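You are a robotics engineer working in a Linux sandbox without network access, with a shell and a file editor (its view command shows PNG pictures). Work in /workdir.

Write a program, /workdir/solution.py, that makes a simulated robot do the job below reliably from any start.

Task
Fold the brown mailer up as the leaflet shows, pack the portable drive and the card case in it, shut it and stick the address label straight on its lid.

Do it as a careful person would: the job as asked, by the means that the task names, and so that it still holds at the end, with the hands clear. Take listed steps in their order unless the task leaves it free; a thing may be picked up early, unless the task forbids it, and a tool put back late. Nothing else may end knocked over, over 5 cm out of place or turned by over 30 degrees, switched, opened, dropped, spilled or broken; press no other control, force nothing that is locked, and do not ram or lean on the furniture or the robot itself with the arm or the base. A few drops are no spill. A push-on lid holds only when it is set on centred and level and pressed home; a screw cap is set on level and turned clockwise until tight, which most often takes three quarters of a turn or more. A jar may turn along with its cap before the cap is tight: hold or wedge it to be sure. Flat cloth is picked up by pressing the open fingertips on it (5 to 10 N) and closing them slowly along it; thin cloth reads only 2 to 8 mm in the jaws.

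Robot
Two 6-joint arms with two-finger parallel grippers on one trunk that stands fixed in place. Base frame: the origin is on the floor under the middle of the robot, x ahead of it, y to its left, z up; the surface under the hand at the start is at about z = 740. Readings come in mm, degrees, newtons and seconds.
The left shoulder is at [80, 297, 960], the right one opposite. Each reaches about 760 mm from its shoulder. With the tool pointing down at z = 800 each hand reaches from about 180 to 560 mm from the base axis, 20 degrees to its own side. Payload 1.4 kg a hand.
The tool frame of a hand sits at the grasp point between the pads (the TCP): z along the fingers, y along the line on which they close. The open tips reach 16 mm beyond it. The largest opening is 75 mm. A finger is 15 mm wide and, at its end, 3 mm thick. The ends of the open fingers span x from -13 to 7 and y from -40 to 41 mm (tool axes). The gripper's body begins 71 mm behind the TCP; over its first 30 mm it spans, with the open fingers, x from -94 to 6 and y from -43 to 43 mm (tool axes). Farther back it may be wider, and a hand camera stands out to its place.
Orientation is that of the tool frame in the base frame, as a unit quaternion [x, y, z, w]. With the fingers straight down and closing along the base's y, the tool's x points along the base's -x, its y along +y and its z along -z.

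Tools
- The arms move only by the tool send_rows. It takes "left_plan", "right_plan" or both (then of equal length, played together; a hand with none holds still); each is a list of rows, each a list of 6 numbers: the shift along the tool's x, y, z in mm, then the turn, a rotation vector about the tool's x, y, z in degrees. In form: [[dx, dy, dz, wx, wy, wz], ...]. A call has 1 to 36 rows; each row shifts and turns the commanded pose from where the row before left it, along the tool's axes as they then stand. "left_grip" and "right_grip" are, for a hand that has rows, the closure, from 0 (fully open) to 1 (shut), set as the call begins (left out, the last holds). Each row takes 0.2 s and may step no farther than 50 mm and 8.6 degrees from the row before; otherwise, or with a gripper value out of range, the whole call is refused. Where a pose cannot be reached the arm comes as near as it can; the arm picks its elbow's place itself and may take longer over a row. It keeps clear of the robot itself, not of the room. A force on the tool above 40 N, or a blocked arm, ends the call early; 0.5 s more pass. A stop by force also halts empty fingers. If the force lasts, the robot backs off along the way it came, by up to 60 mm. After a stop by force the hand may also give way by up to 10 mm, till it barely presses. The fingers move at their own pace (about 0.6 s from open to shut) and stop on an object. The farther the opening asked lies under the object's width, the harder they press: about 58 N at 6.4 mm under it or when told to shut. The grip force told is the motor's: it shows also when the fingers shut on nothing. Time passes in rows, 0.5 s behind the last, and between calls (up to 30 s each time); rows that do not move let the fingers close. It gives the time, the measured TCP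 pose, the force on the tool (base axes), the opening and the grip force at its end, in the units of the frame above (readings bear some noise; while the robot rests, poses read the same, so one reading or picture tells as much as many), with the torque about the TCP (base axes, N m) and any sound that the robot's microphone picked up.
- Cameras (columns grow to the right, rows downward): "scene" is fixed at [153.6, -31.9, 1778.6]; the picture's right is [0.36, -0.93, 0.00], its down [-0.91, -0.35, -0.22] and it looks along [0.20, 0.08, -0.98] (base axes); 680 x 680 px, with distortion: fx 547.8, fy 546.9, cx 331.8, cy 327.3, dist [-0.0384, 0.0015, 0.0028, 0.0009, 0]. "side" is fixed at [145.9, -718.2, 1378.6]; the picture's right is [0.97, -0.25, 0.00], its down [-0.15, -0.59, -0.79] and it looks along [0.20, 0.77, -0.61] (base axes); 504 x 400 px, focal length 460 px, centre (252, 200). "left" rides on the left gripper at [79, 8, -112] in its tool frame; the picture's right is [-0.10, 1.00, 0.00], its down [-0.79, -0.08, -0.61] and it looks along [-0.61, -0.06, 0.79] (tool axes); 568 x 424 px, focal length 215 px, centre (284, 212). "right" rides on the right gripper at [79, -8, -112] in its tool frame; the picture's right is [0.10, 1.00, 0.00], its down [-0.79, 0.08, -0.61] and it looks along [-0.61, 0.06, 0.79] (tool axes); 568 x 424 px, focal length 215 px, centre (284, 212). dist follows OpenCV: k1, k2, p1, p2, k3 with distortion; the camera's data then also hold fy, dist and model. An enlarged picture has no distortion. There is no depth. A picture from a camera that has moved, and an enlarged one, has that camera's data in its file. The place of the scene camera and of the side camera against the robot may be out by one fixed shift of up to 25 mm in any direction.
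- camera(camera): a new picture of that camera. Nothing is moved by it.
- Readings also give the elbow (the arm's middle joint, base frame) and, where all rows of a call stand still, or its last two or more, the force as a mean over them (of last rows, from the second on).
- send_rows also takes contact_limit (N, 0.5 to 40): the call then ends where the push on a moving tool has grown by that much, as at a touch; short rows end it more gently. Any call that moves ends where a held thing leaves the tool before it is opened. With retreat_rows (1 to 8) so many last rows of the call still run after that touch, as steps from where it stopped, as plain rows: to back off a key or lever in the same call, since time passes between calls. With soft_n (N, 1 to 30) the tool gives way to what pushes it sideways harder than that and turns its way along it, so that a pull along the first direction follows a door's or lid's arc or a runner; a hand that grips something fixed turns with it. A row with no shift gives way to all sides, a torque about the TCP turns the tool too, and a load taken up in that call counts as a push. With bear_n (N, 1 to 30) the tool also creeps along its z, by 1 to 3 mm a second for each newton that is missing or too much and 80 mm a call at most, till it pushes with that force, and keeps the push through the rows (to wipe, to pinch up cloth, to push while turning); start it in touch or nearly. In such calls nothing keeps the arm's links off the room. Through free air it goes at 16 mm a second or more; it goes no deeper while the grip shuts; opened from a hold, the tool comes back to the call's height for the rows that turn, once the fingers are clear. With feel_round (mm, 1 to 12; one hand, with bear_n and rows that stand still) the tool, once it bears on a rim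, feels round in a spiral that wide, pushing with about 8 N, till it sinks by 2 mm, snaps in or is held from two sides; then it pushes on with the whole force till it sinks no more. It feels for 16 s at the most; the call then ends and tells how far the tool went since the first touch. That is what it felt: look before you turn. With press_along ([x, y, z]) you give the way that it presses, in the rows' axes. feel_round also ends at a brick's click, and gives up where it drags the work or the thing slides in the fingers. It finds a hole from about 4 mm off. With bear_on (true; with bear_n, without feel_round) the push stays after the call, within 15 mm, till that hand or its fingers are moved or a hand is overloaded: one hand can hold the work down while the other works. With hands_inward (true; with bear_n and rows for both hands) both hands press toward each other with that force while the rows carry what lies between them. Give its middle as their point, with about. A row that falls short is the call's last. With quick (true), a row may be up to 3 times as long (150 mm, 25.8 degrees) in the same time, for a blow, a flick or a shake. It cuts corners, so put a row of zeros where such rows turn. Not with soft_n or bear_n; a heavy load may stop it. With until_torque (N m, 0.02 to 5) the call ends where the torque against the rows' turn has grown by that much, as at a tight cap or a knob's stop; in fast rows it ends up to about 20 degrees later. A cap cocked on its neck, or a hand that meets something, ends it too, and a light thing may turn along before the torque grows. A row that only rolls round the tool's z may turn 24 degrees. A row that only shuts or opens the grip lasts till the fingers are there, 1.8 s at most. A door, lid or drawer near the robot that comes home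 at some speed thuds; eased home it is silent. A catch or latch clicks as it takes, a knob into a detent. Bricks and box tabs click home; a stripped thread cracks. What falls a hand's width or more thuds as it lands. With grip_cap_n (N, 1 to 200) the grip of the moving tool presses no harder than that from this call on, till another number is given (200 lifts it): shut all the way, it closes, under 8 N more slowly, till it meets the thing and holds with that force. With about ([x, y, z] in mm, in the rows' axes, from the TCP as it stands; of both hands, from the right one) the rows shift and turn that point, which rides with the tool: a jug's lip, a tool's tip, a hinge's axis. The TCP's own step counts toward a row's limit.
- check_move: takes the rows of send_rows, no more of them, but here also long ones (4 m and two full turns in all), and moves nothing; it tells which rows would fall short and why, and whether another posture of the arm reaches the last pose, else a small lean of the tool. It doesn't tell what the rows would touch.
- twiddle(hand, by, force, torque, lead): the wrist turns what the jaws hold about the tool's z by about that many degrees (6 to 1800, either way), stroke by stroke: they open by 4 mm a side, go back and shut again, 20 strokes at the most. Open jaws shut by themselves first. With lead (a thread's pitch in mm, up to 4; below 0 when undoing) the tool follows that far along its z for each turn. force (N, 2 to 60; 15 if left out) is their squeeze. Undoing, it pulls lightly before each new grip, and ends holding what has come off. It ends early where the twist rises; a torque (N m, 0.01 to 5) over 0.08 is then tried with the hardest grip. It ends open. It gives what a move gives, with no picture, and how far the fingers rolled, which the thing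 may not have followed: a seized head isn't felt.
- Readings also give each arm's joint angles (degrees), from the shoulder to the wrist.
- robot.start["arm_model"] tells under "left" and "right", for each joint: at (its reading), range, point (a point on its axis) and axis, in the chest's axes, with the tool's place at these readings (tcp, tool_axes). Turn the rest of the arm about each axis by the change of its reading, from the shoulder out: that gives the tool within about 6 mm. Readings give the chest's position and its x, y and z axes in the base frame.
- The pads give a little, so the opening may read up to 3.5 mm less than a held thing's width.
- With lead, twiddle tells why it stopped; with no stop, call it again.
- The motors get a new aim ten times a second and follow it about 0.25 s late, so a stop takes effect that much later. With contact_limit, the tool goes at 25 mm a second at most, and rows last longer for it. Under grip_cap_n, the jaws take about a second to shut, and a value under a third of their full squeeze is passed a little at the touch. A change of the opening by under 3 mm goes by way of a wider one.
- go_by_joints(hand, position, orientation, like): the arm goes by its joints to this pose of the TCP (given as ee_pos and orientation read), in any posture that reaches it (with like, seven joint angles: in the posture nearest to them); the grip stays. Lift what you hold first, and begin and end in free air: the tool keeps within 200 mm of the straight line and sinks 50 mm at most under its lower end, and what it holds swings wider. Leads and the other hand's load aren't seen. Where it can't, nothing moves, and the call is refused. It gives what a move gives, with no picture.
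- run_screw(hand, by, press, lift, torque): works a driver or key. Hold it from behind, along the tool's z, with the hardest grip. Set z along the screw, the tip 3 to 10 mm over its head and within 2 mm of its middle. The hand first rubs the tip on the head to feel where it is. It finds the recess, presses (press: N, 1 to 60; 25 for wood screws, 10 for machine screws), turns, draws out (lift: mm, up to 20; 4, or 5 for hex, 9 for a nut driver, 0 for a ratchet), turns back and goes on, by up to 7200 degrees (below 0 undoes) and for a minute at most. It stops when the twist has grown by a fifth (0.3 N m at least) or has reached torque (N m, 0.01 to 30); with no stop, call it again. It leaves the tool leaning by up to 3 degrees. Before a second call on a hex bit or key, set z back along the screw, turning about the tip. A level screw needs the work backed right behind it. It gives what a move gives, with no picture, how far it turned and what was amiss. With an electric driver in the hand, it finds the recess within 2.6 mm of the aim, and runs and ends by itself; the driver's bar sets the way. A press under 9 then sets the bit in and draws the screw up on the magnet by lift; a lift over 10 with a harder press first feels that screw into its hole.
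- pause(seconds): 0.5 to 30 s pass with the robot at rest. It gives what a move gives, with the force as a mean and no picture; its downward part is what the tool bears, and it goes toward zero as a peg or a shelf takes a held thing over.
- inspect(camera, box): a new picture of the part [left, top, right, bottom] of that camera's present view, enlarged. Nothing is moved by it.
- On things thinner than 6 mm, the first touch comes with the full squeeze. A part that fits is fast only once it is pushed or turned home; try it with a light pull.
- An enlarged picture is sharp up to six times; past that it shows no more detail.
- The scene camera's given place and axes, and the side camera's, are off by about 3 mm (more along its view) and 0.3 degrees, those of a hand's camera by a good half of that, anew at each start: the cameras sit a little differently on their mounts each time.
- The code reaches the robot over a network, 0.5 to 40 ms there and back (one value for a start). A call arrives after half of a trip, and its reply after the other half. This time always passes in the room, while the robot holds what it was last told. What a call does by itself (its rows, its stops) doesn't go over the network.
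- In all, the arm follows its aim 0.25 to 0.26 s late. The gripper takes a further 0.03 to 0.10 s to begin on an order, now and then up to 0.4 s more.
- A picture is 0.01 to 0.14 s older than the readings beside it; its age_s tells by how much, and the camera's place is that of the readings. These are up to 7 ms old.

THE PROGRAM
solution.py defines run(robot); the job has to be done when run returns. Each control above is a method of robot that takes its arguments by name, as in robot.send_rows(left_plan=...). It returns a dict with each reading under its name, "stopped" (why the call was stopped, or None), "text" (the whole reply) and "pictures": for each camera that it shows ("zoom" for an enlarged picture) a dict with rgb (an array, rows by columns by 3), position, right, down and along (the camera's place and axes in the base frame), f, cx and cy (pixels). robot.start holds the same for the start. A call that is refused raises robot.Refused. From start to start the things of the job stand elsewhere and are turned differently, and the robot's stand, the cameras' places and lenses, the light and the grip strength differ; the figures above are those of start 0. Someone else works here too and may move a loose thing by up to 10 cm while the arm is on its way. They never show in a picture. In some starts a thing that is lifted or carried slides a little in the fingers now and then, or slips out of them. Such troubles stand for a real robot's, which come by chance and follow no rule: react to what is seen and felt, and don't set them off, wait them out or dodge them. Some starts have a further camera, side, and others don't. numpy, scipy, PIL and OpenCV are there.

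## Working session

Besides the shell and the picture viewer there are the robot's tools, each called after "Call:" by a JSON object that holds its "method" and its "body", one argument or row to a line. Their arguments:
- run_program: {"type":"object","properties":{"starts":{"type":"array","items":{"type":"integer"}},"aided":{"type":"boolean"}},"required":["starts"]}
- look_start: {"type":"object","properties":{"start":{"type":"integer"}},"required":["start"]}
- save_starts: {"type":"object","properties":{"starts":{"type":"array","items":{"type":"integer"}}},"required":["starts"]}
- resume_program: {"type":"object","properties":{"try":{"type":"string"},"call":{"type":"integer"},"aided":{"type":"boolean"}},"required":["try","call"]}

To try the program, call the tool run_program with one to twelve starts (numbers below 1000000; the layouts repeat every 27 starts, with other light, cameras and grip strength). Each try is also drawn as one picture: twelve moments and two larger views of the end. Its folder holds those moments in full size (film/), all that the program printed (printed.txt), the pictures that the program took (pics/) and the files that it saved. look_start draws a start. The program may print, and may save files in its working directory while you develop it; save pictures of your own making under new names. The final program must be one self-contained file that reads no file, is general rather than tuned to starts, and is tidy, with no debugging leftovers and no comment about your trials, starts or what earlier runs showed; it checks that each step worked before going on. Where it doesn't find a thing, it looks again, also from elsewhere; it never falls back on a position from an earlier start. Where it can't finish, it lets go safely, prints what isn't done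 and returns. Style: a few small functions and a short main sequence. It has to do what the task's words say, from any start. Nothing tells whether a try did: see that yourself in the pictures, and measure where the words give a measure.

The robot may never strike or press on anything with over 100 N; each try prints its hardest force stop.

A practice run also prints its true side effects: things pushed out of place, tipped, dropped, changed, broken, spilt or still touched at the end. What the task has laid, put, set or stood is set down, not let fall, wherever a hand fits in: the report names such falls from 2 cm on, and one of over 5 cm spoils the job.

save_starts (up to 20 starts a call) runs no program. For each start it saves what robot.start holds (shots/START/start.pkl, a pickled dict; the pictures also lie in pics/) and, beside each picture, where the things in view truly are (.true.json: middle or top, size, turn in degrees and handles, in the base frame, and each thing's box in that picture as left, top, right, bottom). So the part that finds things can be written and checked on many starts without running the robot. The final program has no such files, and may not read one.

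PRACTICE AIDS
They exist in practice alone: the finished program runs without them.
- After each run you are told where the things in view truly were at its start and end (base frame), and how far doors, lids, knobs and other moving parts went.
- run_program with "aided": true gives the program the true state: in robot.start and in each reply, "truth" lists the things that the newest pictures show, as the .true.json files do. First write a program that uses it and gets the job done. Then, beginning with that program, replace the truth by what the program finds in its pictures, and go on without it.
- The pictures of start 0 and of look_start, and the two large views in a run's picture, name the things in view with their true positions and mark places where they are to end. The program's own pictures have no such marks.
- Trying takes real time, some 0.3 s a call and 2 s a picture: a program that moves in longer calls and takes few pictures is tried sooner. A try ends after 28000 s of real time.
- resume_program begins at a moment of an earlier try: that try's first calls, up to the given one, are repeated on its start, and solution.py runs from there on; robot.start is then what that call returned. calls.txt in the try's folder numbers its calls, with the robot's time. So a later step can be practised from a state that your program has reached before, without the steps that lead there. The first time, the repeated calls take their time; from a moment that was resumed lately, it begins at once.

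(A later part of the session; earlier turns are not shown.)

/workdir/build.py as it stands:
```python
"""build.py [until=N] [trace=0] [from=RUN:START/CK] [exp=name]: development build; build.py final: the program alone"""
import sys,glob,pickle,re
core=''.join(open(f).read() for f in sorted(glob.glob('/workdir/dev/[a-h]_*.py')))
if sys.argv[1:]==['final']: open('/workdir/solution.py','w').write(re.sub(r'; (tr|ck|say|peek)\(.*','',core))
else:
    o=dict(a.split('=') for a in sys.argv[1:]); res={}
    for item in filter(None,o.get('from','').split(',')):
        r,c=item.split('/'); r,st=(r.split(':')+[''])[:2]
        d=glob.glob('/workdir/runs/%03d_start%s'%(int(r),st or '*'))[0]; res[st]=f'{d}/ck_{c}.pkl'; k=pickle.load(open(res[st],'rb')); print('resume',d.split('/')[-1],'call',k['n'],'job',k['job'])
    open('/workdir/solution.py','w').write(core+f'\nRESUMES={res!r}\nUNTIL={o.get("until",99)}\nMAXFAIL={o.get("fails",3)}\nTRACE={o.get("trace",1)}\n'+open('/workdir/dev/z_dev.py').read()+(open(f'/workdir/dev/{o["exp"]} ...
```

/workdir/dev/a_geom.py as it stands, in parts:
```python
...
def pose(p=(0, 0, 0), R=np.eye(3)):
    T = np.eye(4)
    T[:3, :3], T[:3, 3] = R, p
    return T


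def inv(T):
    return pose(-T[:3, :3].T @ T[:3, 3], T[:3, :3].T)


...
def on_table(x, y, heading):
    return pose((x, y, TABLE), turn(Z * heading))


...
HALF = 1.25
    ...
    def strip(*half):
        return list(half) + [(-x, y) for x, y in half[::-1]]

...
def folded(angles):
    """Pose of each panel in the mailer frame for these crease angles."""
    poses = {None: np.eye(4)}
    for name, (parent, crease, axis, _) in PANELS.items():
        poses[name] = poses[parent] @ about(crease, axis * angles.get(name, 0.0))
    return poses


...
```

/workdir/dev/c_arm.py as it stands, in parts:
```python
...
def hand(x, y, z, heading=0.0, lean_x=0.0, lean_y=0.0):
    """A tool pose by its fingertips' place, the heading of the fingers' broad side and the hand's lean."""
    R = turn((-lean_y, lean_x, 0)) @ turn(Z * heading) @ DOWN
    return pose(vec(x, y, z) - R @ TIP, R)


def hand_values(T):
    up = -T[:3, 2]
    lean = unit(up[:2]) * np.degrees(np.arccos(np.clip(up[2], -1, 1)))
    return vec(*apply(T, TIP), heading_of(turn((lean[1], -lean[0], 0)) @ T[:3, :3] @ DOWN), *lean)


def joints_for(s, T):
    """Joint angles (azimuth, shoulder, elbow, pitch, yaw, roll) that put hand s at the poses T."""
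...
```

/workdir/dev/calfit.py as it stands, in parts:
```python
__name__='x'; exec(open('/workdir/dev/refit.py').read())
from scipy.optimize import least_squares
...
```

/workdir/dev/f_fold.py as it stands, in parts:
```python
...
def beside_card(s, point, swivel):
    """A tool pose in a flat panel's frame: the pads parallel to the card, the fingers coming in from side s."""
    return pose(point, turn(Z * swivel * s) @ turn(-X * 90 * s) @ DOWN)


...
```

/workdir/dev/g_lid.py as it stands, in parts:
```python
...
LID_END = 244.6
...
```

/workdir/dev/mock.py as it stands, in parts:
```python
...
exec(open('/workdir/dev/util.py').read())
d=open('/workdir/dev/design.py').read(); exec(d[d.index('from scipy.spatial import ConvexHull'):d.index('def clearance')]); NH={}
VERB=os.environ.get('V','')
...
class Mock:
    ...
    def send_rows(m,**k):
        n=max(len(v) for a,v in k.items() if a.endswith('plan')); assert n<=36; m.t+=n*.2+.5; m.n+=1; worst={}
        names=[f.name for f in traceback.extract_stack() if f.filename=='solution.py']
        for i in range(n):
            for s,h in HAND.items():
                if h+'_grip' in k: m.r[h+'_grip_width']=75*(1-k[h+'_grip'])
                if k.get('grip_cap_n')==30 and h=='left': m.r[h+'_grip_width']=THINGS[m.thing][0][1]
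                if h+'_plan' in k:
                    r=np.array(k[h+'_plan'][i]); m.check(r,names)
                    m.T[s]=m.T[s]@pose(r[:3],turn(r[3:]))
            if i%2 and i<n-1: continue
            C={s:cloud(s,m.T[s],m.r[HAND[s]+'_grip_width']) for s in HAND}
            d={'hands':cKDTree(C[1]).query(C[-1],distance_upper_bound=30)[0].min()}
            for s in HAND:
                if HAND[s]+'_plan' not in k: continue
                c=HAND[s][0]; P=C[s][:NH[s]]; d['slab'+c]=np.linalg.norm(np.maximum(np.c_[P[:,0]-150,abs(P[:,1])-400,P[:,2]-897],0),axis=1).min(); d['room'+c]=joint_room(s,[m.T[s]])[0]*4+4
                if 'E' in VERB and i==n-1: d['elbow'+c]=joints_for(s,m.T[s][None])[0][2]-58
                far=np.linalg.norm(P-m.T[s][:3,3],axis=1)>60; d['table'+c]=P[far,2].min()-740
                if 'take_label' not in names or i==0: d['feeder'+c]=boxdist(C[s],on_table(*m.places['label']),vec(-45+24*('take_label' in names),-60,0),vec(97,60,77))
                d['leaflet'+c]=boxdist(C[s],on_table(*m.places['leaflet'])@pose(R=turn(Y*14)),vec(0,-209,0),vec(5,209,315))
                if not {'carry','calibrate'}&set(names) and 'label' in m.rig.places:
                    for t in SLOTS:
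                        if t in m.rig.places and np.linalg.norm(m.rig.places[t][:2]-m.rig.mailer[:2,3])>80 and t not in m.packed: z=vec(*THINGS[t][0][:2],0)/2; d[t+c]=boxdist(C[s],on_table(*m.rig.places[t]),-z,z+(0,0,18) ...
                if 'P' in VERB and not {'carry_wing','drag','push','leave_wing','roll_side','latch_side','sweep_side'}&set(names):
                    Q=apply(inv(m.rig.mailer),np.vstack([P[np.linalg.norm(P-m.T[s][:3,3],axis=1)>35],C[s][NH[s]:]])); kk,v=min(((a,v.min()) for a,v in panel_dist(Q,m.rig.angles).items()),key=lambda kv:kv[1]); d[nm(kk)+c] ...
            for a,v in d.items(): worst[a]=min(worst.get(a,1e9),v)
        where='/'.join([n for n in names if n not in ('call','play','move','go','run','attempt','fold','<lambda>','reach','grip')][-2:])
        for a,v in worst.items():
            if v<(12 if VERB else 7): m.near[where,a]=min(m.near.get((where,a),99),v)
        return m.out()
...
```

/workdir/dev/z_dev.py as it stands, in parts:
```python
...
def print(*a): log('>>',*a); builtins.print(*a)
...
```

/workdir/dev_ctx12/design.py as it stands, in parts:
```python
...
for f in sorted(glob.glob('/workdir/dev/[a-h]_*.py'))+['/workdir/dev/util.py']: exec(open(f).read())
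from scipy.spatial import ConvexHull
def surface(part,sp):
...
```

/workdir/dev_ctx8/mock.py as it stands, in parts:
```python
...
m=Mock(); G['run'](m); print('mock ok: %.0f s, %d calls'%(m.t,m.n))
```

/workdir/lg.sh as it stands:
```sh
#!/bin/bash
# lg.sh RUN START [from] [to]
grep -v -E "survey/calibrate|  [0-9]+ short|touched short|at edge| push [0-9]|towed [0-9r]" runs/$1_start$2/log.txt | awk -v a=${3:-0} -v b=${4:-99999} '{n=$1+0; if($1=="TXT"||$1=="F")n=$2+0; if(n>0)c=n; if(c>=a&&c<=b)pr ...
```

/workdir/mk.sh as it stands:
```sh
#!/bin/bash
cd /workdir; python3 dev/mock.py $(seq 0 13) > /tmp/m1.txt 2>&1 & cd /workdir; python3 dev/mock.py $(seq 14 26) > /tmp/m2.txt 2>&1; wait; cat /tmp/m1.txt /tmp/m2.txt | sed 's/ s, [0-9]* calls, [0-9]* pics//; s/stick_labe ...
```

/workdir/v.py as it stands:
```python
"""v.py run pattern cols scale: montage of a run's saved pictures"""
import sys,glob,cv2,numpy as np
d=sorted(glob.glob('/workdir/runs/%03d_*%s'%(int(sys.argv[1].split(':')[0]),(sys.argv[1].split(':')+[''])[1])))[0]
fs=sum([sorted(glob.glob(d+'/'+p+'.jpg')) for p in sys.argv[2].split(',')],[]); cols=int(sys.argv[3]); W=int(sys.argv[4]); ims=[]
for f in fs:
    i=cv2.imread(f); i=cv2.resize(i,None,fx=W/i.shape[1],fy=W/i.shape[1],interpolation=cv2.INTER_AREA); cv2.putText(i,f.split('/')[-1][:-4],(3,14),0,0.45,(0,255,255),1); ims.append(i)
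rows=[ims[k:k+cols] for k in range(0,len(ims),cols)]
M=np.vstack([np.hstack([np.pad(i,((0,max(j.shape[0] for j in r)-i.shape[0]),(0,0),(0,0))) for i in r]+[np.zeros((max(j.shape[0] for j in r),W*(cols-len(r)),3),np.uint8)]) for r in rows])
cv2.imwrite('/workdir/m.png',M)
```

Call:
{"method": "resume_program", "body": {
  "try": "082_start17",
  "call": 141
}}

```text
start 17: the program ran to its end; ended at 191 s after 37 calls; force stops 0; side effects: none; picture: runs/083_start17/film.png
truly, at the start (base frame, mm): brown mailer middle [377.0, -102.0, 741.0], turned -80.0 degrees; portable drive middle [297.0, 257.0, 749.0], turned 34.0 degrees; brown mailer inside top [381.0, -101.0, 743.0], turned -80.0 degrees; card case middle [523.0, 148.0, 748.0], turned 61.0 degrees; address label middle [476.0, -432.0, 815.0], turned -92.0 degrees; brown mailer left inner wall middle [341.0, 94.0, 741.0], turned to 0.0 degrees (shut 90.0, open 0.0); brown mailer left wall top middle [347.0, 60.0, 741.0], turned to 0.0 degrees (shut 90.0, open 0.0); brown mailer right front ear middle [309.0, -239.0, 741.0], turned to -0.0 degrees (shut 90.0, open 0.0); brown mailer right outer wall middle [400.0, -230.0, 741.0], turned to 0.0 degrees (shut 90.0, open 0.0); brown mailer left outer wall middle [354.0, 26.0, 741.0], turned to 0.0 degrees (shut 90.0, open 0.0); brown mailer right wall top middle [406.0, -264.0, 741.0], turned to 0.0 degrees (shut 90.0, open 0.0); brown mailer left front ear middle [265.0, 2.0, 741.0], turned to -0.0 degrees (shut 90.0, open 0.0); brown mailer front wall middle [286.0, -119.0, 741.0], turned to 0.0 degrees (shut 90.0, open 0.0); brown mailer right inner wall middle [413.0, -298.0, 741.0], turned to 0.0 degrees (shut 90.0, open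 0.0); brown mailer left back ear middle [445.0, 35.0, 741.0], turned to 0.0 degrees (shut 90.0, open 0.0); brown mailer right back ear middle [489.0, -206.0, 741.0], turned to 0.0 degrees (shut 90.0, open 0.0)
truly, at the end (base frame, mm): brown mailer middle [377.0, -102.0, 741.0], turned -80.0 degrees; portable drive middle [669.0, 214.0, 749.0], turned 3.0 degrees; brown mailer inside top [381.0, -101.0, 743.0], turned -80.0 degrees; card case middle [561.0, 214.0, 748.0], turned 0.0 degrees; address label middle [476.0, -432.0, 815.0], turned -92.0 degrees; brown mailer right inner wall middle [413.0, -298.0, 741.0], turned to 0.0 degrees (shut 90.0, open 0.0); brown mailer right wall top middle [406.0, -264.0, 741.0], turned to 0.0 degrees (shut 90.0, open 0.0); brown mailer right front ear middle [309.0, -239.0, 741.0], turned to -0.0 degrees (shut 90.0, open 0.0); brown mailer right outer wall middle [400.0, -230.0, 741.0], turned to 0.0 degrees (shut 90.0, open 0.0); brown mailer left lid wing middle [540.0, 40.0, 741.0], turned to 0.0 degrees (shut 90.0, open 0.0); label feeder middle [514.0, -434.0, 777.0], turned -92.0 degrees; brown mailer left back ear middle [445.0, 35.0, 741.0], turned to 0.0 degrees (shut 90.0, open 0.0); brown mailer right back ear middle [489.0, -206.0, 741.0], turned to 0.0 degrees (shut 90.0, open 0.0); brown mailer left inner wall middle [341.0, 94.0, 741.0], turned to 0.0 degrees (shut 90.0, open 0.0); brown mailer left wall top middle [347.0, 60.0, 741.0], turned to 0.0 degrees (shut 90.0, open 0.0); brown mailer front wall middle [286.0, -119.0, 741.0], turned to 0.0 degrees (shut 90.0, open 0.0)
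truly, parts that move: brown mailer left inner wall turns from 90 (shut) to 0 (open) degrees: 0 at the start, 0 to 0 on the way, 0 at the end; brown mailer left wall top turns from 90 (shut) to 0 (open) degrees: 0 at the start, 0 to 0 on the way, 0 at the end; brown mailer right front ear turns from 90 (shut) to 0 (open) degrees: -0 at the start, -0 to -0 on the way, -0 at the end; brown mailer right outer wall turns from 90 (shut) to 0 (open) degrees: 0 at the start, 0 to 0 on the way, 0 at the end; brown mailer left outer wall turns from 90 (shut) to 0 (open) degrees: 0 at the start, 0 to 0 on the way, 0 at the end; brown mailer right wall top turns from 90 (shut) to 0 (open) degrees: 0 at the start, 0 to 0 on the way, 0 at the end; brown mailer left front ear turns from 90 (shut) to 0 (open) degrees: -0 at the start, -0 to -0 on the way, -0 at the end; brown mailer front wall turns from 90 (shut) to 0 (open) degrees: 0 at the start, 0 to 0 on the way, 0 at the end
4  24.6  -6.4  -7.8] drive 0.74 [667.6 218.7   4. ] F [-2.3, 0.5, 0.3]
630 read [632.6 212.8 795.5  -1.1 -30.9  -1.1] q [10.1 57.8  0.  60.3 31.6 96.2  7.3] ik [-10.   57.7  60.4  31.6  -6.2  -7.3] drive 0.87 [661. 218.   3.] F [-2.6, 0.7, 0.3]
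630 read [632.2 213.4 794.7  -1.  -30.8  -1.3] q [10.  57.8  0.  60.5 31.6 96.2  7.3] ik [-10.   57.8  60.4  31.6  -6.3  -7.4] drive 0.85 [668.3 218.    3. ] F [0.7, -0.3, 0.3]
650 read [650.1 214.2 792.6  -1.1 -30.1  -1.2] q [ 9.6 64.6  0.  47.6 38.2 96.   7. ] ik [-9.6 64.5 47.7 38.2 -5.9 -6.9] drive 0.57 [638.3 222.8   1. ] F [2.0, -0.5, 0.3]
650 read [649.8 214.  791.4  -1.1 -30.   -1.3] q [ 9.6 64.6  0.  47.7 38.2 96.1  7. ] ik [-9.6 64.6 47.7 38.2 -6.1 -7. ] drive 0.89 [672.3 217.3   5. ] F [0.0, -0.5, -0.5]
670 read [668.  214.3 788.7  -1.1 -29.6  -1.3] q [ 9.3 75.6  0.  26.3 49.  95.9  6.7] ik [-9.3 75.6 26.3 49.  -5.8 -6.7] drive 0.85 [624.4 221.3   4. ] F [1.8, 0.1, 0.3]
670 read [669.6 214.4 791.3  -1.1 -30.   -1.2] q [ 9.3 75.4  0.  26.3 48.8 95.9  6.7] ik [-9.2 75.2 26.7 48.5 -5.8 -6.6] drive 0.50 [599.7 226.    3. ] F [4.6, -1.2, -0.2]
650 read [654.9 214.1 797.3  -1.1 -31.4  -0.9] q [ 9.5 63.9  0.  48.4 36.7 95.8  6.8] ik [-9.5 64.  48.2 36.9 -5.7 -6.8] drive 0.83 [691.  211.3   3. ] F [-2.8, 0.3, 0.5]
650 read [652.  214.7 794.   -1.2 -30.9  -1. ] q [ 9.5 64.   0.  48.6 37.1 95.7  6.8] ik [-9.5 63.9 48.8 36.9 -5.7 -6.7] drive 0.31 [691.1 208.   -3. ] F [-4.8, 1.2, 0.8]
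630 read [632.2 214.9 791.9  -1.2 -30.7  -0.8] q [ 9.7 57.8  0.  61.2 30.8 95.7  7. ] ik [-9.7 57.9 61.  30.9 -5.8 -7. ] drive 0.32 [692.5 208.7  -1. ] F [-0.6, 0.2, -2.1]
630 read [632.8 214.7 792.8  -1.2 -30.9  -0.8] q [ 9.8 57.8  0.  60.8 31.  95.7  7. ] ik [-9.8 57.9 60.8 31.  -5.8 -7. ] drive 0.85 [669.  215.3   4. ] F [-3.2, 0.6, -1.2]
600 read [599.2 216.1 789.8  -1.3 -30.   -0.8] q [10.2 50.4  0.  75.3 24.8 95.8  7.4] ik [-10.2  50.4  75.2  24.8  -5.9  -7.4] drive 0.72 [673. 216.   4.] F [0.8, -0.2, -1.7]
600 read [600.4 215.3 791.7  -1.3 -30.3  -0.8] q [10.3 50.3  0.  75.1 24.8 95.8  7.4] ik [-10.3  50.3  75.   24.9  -5.9  -7.4] drive 0.74 [667.6 216.7   4. ] F [1.3, -0.5, -0.5]
560 read [561.1 215.1 791.4  -1.2 -30.4  -0.7] q [11.2 42.1  0.  90.3 17.7 96.3  8.2] ik [-11.2  42.2  90.2  17.9  -6.3  -8.3] drive 0.67 [667.6 216.    3. ] F [2.0, -0.6, 0.0]
560 read [560.9 215.1 791.1  -1.3 -30.4  -0.7] q [11.2 42.2  0.  90.3 17.8 96.2  8.2] ik [-11.2  42.1  90.2  17.8  -6.3  -8.2] drive 0.67 [666.3 216.    3. ] F [1.5, -0.5, 0.3]
```

```bash
cd /workdir
python3 - <<'EOF'
s=open('/workdir/dev/mock.py').read()
if 'elbow' not in s:
    s=s.replace("                far=np.linalg.norm(P-","                if 'E' in VERB and i==n-1: d['elbow'+c]=joints_for(s,m.T[s][None])[0][2]-58\n                far=np.linalg.norm(P-")
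    open('/workdir/dev/mock.py','w').write(s)
EOF
python3 build.py fails=5; V=E ./mk.sh 3000 | grep -v "^start" | tr ';' '\n' | grep elbow | python3 -c "
import sys,re,collections
D=collections.defaultdict(list)
for l in sys.stdin:
    w=l.split(':')[0].strip()
    for a,v in re.findall(r'(elbow.) (-?\d+)',l): D[w,a].append(int(v)+58)
for k,v in D.items(): print(k,len(v),sorted(v)[:3],sorted(v)[len(v)//2])
"; ./lg.sh 082 14 40 145 | cut -c1-100 | head -34
```

```text
('survey/calibrate', 'elbowr') 7 [31, 33, 37] 52
('drag/let_up', 'elbowr') 3 [65, 66, 70] 66
('fold_lid/bend_flap', 'elbowl') 27 [39, 39, 39] 39
('bring/push', 'elbowl') 27 [57, 57, 57] 57
('stick_label/lay_label', 'elbowr') 27 [49, 49, 49] 49
('survey/calibrate', 'elbowl') 24 [27, 28, 28] 44
('set_aside/carry', 'elbowl') 19 [40, 41, 41] 66
('carry/set_down', 'elbowl') 18 [39, 39, 40] 66
('set_aside/sight', 'elbowl') 19 [35, 35, 36] 56
('lift_wing/scoop_up', 'elbowl') 14 [27, 30, 42] 59
('scoop_up/scoop', 'elbowl') 11 [17, 29, 49] 63
('tip_front/carry_wing', 'elbowl') 11 [21, 32, 57] 65
('tip_front/leave_wing', 'elbowl') 11 [22, 32, 57] 66
('carry/sight', 'elbowl') 22 [35, 35, 36] 53
('put_in/carry', 'elbowl') 21 [40, 41, 41] 57
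('pack/inside_box', 'elbowl') 23 [65, 65, 65] 65
('fold_lid/crimp_wing', 'elbowl') 22 [65, 65, 65] 65
('fold_lid/crimp_wing', 'elbowr') 23 [59, 59, 59] 59
('tuck_lid/back_stop', 'elbowr') 24 [57, 57, 57] 57
('shut/tuck_lid', 'elbowl') 23 [64, 64, 64] 64
('shut/tuck_lid', 'elbowr') 17 [67, 67, 67] 67
('tuck_lid/let_up', 'elbowr') 23 [58, 58, 58] 58
('hold_down/plant', 'elbowr') 4 [47, 58, 64] 64
('scoop_up/scoop', 'elbowr') 4 [48, 59, 66] 66
('lift_wing/let_up', 'elbowr') 7 [32, 48, 55] 57
('lift_back/leave_wing', 'elbowl') 3 [56, 64, 67] 64
('drag/plant', 'elbowl') 1 [52] 52
('stick_label/take_label', 'elbowr') 2 [34, 50] 50
('tip_front/pinch_wing', 'elbowl') 3 [38, 42, 64] 42
('lift_back/pinch_wing', 'elbowl') 3 [38, 42, 64] 42
('tip_front/swing_wing', 'elbowl') 2 [59, 61] 61
('lift_back/swing_wing', 'elbowl') 2 [57, 59] 59
('lift_back/carry_wing', 'elbowl') 2 [61, 65] 65
40 label -1 0.09 [ 588.6 -417.5   32. ] true ([607.0, -422.0, 815.0], -118.0)
41 label scene 0.89 [ 607.3 -420.   -27. ] true ([607.0, -422.0, 815.0], -118.0)
== 1 making room 41 t=44 real 51 cpu 6
41 card case goal 25.01 [570. 260.   0.] true ([666.0, 205.0, 748.0], -58.0)
43 card case 1 0.93 [666.7 206.7 -56. ] true ([666.0, 205.0, 748.0], -58.0)
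45 card case 1 0.91 [664.  210.1 -58. ] true ([666.0, 205.0, 748.0], -58.0)
50 gripped l at 216 216 7 -61 -20 35 lag -2 -1 -1 F -2 1 -1 w 45.2
59 set l at 132 272 8 -3 -42 2 lag -8 -1 -8 F -1 -1 0 w 52.1
62 card case 1 0.95 [579.9 265.3   1. ] true ([583.0, 262.0, 748.0], 0.0)
64 card case 1 0.95 [579.8 265.4   1. ] true ([583.0, 262.0, 748.0], 0.0)
64 drive goal 13.46 [670. 210.   0.] true ([465.0, 260.0, 749.0], 18.0)
66 drive 1 0.63 [394.7 236.6  19. ] true ([465.0, 260.0, 749.0], 18.0)
68 drive 1 0.80 [466. 262.  18.] true ([465.0, 260.0, 749.0], 18.0)
70 drive 1 0.62 [395.5 236.6  20. ] true ([465.0, 260.0, 749.0], 18.0)
72 drive 1 0.79 [465.5 261.2  18. ] true ([465.0, 260.0, 749.0], 18.0)
74 drive 1 0.62 [395.6 237.2  19. ] true ([465.0, 260.0, 749.0], 18.0)
76 drive 1 0.79 [466.9 261.9  18. ] true ([465.0, 260.0, 749.0], 18.0)
78 drive 1 0.62 [395.  236.5  20. ] true ([465.0, 260.0, 749.0], 18.0)
80 drive 1 0.77 [467.  261.1  18. ] true ([465.0, 260.0, 749.0], 18.0)
>> set_aside: the drive is not where it was seen
81 stuck  box 462 -17 3 err -0 -0 0  
84 drive goal 13.46 [670. 210.   0.] true ([465.0, 260.0, 749.0], 18.0)
86 drive 1 0.95 [465.  261.7  20. ] true ([465.0, 260.0, 749.0], 18.0)
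88 drive 1 0.62 [393.1 237.   18. ] true ([465.0, 260.0, 749.0], 18.0)
90 drive 1 0.82 [467.2 262.3  19. ] true ([465.0, 260.0, 749.0], 18.0)
92 drive 1 0.65 [394.6 237.6  19. ] true ([465.0, 260.0, 749.0], 18.0)
94 drive 1 0.81 [466.6 262.2  19. ] true ([465.0, 260.0, 749.0], 18.0)
96 drive 1 0.65 [394.7 236.8  19. ] true ([465.0, 260.0, 749.0], 18.0)
98 drive 1 0.81 [467.4 261.4  19. ] true ([465.0, 260.0, 749.0], 18.0)
100 drive 1 0.65 [394.8 236.7  19. ] true ([465.0, 260.0, 749.0], 18.0)
>> set_aside: the drive is not where it was seen
101 stuck  box 462 -17 3 err -0 -0 0  
103 drive goal 13.46 [670. 210.   0.] true ([465.0, 260.0, 749.0], 18.0)
105 drive 1 0.83 [466.8 260.6  19. ] true ([465.0, 260.0, 749.0], 18.0)
```

```bash
cd /workdir; python3 v.py 82:14 'r0066*,r0068*,r0070*' 3 568
```

```text
(no output)
```

View /workdir/m.png

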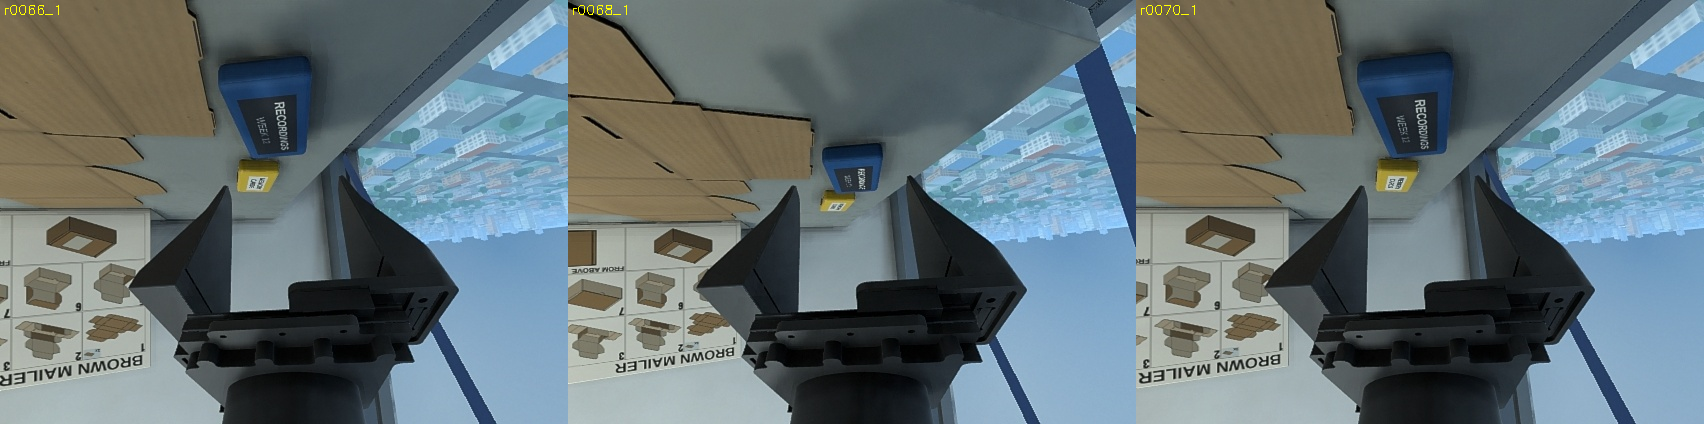

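```bash
cd /workdir; cat > /tmp/t1.py <<'EOF'
__name__='x'; exec(open('/workdir/dev/refit.py').read())
np.set_printoptions(precision=0,suppress=True,linewidth=200)
d=open('/workdir/dev/design.py').read(); exec(d[d.index('from scipy.spatial import ConvexHull'):])
box={'front':84,'back':85,'lid':0,'flap':0}
for s in (1,-1): box.update({('outer',s):90,('top',s):85,('inner',s):95,('front ear',s):90,('back ear',s):90})
for x,y,h in ((400,-25,0),(407,-19,-4),(370,-25,0),(370,0,0),(360,10,0)):
  B=on_table(x,y,h); print(x,y,h)
  for sw in (-48,):
    def held(slope, flap, out=0.0):
        T = folded({**box, "lid": 180 - box["back"] - slope, "flap": flap})["flap"]
        return B @ T @ beside_card(1, (LID_END + 38, 62, HALF), sw) @ pose((0, 0, -out))
    for T in [B@hand(40,190,235,-90,0,35)]+[held(*st) for st in ((95,0,50),(95,0),(102,25),(112,55),(124,116),(84,56),(90,56,70))]+[B@hand(20,230,230,-80,0,30)]:
        print('  ',hand_values(inv(B)@T),joints_for(1,T[None])[0])
EOF
python3 /tmp/t1.py | head -32
```

```text
400 -25 0
   [ 40. 190. 235. -90.  -0.  35.] [-10.  24.  75.  74.  34.  78.]
   [ 83.  85. 247. -88.   4.  42.] [-19.  45.  41.  82.  41.  65.]
   [ 80.  51. 210. -88.   4.  42.] [-23.  44.  52.  69.  40.  59.]
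   [ 86.  51. 207. -95. -11.  42.] [-25.  27.  82.  40.  32.  60.]
   [  98.   51.  197. -103.  -27.   44.] [-28.  18. 105.   9.  24.  65.]
   [ 108.   51.  167. -127.  -62.   57.] [-33.  36. 137. -77.   9.  86.]
   [  31.   51.  196. -116.  -49.   50.] [-39.   6. 144. -40.   6.  73.]
   [   2.   98.  228. -113.  -44.   48.] [-34. -13. 146. -19.  12.  71.]
   [ 20. 230. 230. -80.  -0.  30.] [-6. 21. 79. 76. 30. 73.]
407 -19 -4
   [ 40. 190. 235. -90.  -0.  35.] [-9. 31. 64. 81. 35. 84.]
   [ 83.  85. 247. -88.   4.  42.] [-18.  60.   8.  99.  42.  71.]
   [ 80.  51. 210. -88.   4.  42.] [-22.  52.  36.  80.  41.  65.]
   [ 86.  51. 207. -95. -11.  42.] [-24.  31.  75.  45.  35.  66.]
   [  98.   51.  197. -103.  -27.   44.] [-26.  21. 101.  13.  28.  69.]
   [ 108.   51.  167. -127.  -62.   57.] [-30.  37. 134. -75.  16.  86.]
   [  31.   51.  196. -116.  -49.   50.] [-35.   7. 143. -39.  14.  76.]
   [   2.   98.  228. -113.  -44.   48.] [-29. -10. 144. -18.  21.  76.]
   [ 20. 230. 230. -80.  -0.  30.] [-6. 28. 69. 82. 30. 78.]
370 -25 0
   [ 40. 190. 235. -90.  -0.  35.] [-11.  16.  85.  71.  34.  77.]
   [ 83.  85. 247. -88.   4.  42.] [-20.  35.  59.  74.  41.  63.]
   [ 80.  51. 210. -88.   4.  42.] [-25.  35.  67.  62.  39.  58.]
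   [ 86.  51. 207. -95. -11.  42.] [-27.  21.  91.  36.  31.  59.]
   [  98.   51.  197. -103.  -27.   44.] [-30.  13. 113.   7.  22.  63.]
   [ 108.   51.  167. -127.  -62.   57.] [-36.  34. 143. -81.   6.  85.]
   [  31.   51.  196. -116.  -49.   50.] [-43.   2. 149. -40.   2.  71.]
   [   2.   98.  228. -113.  -44.   48.] [-38. -19. 151. -17.   8.  70.]
   [ 20. 230. 230. -80.  -0.  30.] [-7. 14. 88. 74. 30. 72.]
370 0 0
   [ 40. 190. 235. -90.  -0.  35.] [-7. 16. 85. 74. 35. 82.]
```

```bash
cd /workdir && wc -l dev/[a-h]_*.py && cat dev/a_geom.py
```

```text
  175 dev/a_geom.py
  215 dev/b_see.py
  172 dev/c_arm.py
  225 dev/d_rig.py
  320 dev/e_bench.py
  295 dev/f_fold.py
  252 dev/g_lid.py
   18 dev/h_main.py
 1672 total
"""Folds a roll-end mailer, packs it, shuts it and labels it. Units: mm, degrees, newtons."""
import re
from contextlib import suppress
from itertools import accumulate, product

import cv2
import numpy as np
from scipy.linalg import block_diag
from scipy.spatial.transform import Rotation

# ---------------------------------------------------------------- frames

X, Y, Z = np.eye(3)
TABLE = 740.0
SIDE = {"left": 1, "right": -1}
HAND = {1: "left", -1: "right"}
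DOWN = np.diag([-1.0, 1.0, -1.0])


def vec(*values):
    return np.array(values, float)


def unit(v):
    return v / np.maximum(np.linalg.norm(v, axis=-1, keepdims=True), 1e-9)


def sind(a):
    return np.sin(np.radians(a))


def cosd(a):
    return np.cos(np.radians(a))


def wrap(a, period=360.0):
    return (a + period / 2) % period - period / 2


def turn(vector):
    """Rotation matrix of a rotation vector."""
    return cv2.Rodrigues(np.radians(np.asarray(vector, float)))[0]


def turn_of(R):
    return np.degrees(Rotation.from_matrix(R[:3, :3]).as_rotvec())


def pose(p=(0, 0, 0), R=np.eye(3)):
    T = np.eye(4)
    T[:3, :3], T[:3, 3] = R, p
    return T


def inv(T):
    return pose(-T[:3, :3].T @ T[:3, 3], T[:3, :3].T)


def apply(T, points):
    return np.asarray(points, float) @ T[:3, :3].T + T[:3, 3]


def about(point, vector):
    R = turn(vector)
    return pose(point - R @ point, R)


def on_table(x, y, heading):
    return pose((x, y, TABLE), turn(Z * heading))


def heading_of(T):
    return np.degrees(np.arctan2(T[1, 0], T[0, 0]))


# ---------------------------------------------------------------- the mailer's pattern
# Mailer frame: origin under the middle of the floor, x toward the lid, y to the left, z up.

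HALF = 1.25
DEPTH, WIDTH, HEIGHT = 61.5, 98.3, 63.0
EAR, WING, LID = 95.0, 87.2, 120.0


def mirrored(half):
    return half + [(x, -y) for x, y in half[::-1]]


def pattern():
    """Each panel's parent, a point on its crease, the crease's axis and its outline when flat."""
    panels = {
        "floor": (None, (0, 0), X, mirrored([(-DEPTH, WIDTH), (DEPTH, WIDTH)])),
        "front": ("floor", (-DEPTH, 0), Y,
                  mirrored([(-113, 0.1), (-116, 7.5), (-123.7, 10.5), (-123.7, EAR), (-DEPTH, EAR)])),
        "back": ("floor", (DEPTH, 0), -Y, mirrored([(DEPTH, EAR), (124.6, EAR)])),
        "lid": ("back", (124.6, 0), -Y, mirrored([(124.6, WING), (244.6, WING)])),
        "flap": ("lid", (244.6, 0), -Y,
                 mirrored([(244.6, 83), (279, 83), (287.5, 81.3), (294.6, 76.6), (299.3, 69.4), (301, 61)])),
    }
    ear = [(64.5, EAR), (64.5, 147.5), (68.3, 151.5), (106, 151.5), (119.5, 126), (121.7, EAR)]
    wing = [(127.5, WING), (128.6, 95), (133, 104.5), (140, 114), (150, 123), (162, 131.5), (178, 141.2),
            (218.6, 141.2), (238, WING)]

    def strip(*half):
        return list(half) + [(-x, y) for x, y in half[::-1]]

    sided = {
        "front ear": ("front", EAR, [(-x, y) for x, y in ear]),
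        "back ear": ("back", EAR, ear),
        "wing": ("lid", WING, wing),
        "outer": ("floor", WIDTH, strip((61, WIDTH), (62.7, 104), (62.7, 161.3))),
        "top": ("outer", 161.3, strip((58.5, 161.3), (58.3, 168))),
        "inner": ("top", 168, strip((58.3, 168), (55.3, 228.3), (44, 228.3), (42, 231.5), (22, 231.5), (20, 228.3))),
    }
    for s in (1, -1):
        for name, (parent, crease, outline) in sided.items():
            panels[name, s] = (parent if parent in panels else (parent, s), (0, s * crease), s * X,
                               [(x, s * y) for x, y in outline])
    return {name: (parent, vec(*crease, HALF), axis, np.array([(x, y, HALF) for x, y in outline]))
            for name, (parent, crease, axis, outline) in panels.items()}


PANELS = pattern()


def folded(angles):
    """Pose of each panel in the mailer frame for these crease angles."""
    poses = {None: np.eye(4)}
    for name, (parent, crease, axis, _) in PANELS.items():
        poses[name] = poses[parent] @ about(crease, axis * angles.get(name, 0.0))
    return poses


def inside(outline, points):
    a, b = outline[:, None, :2], np.roll(outline, 1, 0)[:, None, :2]
    x, y = points[:, 0], points[:, 1]
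    spans = (a[..., 1] > y) != (b[..., 1] > y)
    cut = a[..., 0] + (y - a[..., 1]) * (b[..., 0] - a[..., 0]) / (b[..., 1] - a[..., 1] + 1e-12)
    return (spans & (x < cut)).sum(0) % 2 == 1


def rim_samples(spacing=5.0):
    """Points along the panels' outlines: each one's panel, place, outward direction, and whether it lies on a cut."""
    samples = []
    for i, (name, (parent, _, _, outline)) in enumerate(PANELS.items()):
        joined = [panel[3] for other, panel in PANELS.items() if name == panel[0] or other == parent]
        ahead = np.roll(outline, -1, 0)
        sense = np.sign(np.cross(outline, ahead)[:, 2].sum())
        for a, b in zip(outline, ahead):
            n, outward = int(np.linalg.norm(b - a) / spacing), sense * np.cross(unit(b - a), Z)
            points = a + (b - a) * (np.arange(n)[:, None] + 0.5) / max(n, 1)
            creased = np.any([inside(other, points + outward) for other in joined], 0)
            samples += [(i, point, outward, not crease) for point, crease in zip(points, creased)]
    return [np.array(column) for column in zip(*samples)]


RIM = rim_samples()


def on_panels(poses, owners, points):
    """Where points of the flat pattern lie when their panels have these poses."""
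    T = np.array([poses[name] for name in PANELS])[owners]
    return np.einsum("nij,nj->ni", T[:, :3, :3], points) + T[:, :3, 3]


def covered(poses, eye, points, before=np.inf):
    """Which rays from the eye through the points meet a panel (with before: that far ahead of the point)."""
    hit = np.zeros(len(points), bool)
    reach = np.linalg.norm(points - eye, axis=1)
    for name, panel in PANELS.items():
        T = inv(poses[name])
        e, p = apply(T, eye), apply(T, points)
        t = (HALF - e[2]) / (p[:, 2] - e[2] + 1e-9)
        near = (t > 0) & (((1 - t) * reach > before) | np.isinf(before))
        hit |= near & inside(panel[3], e + t[:, None] * (p - e))
    return hit
```

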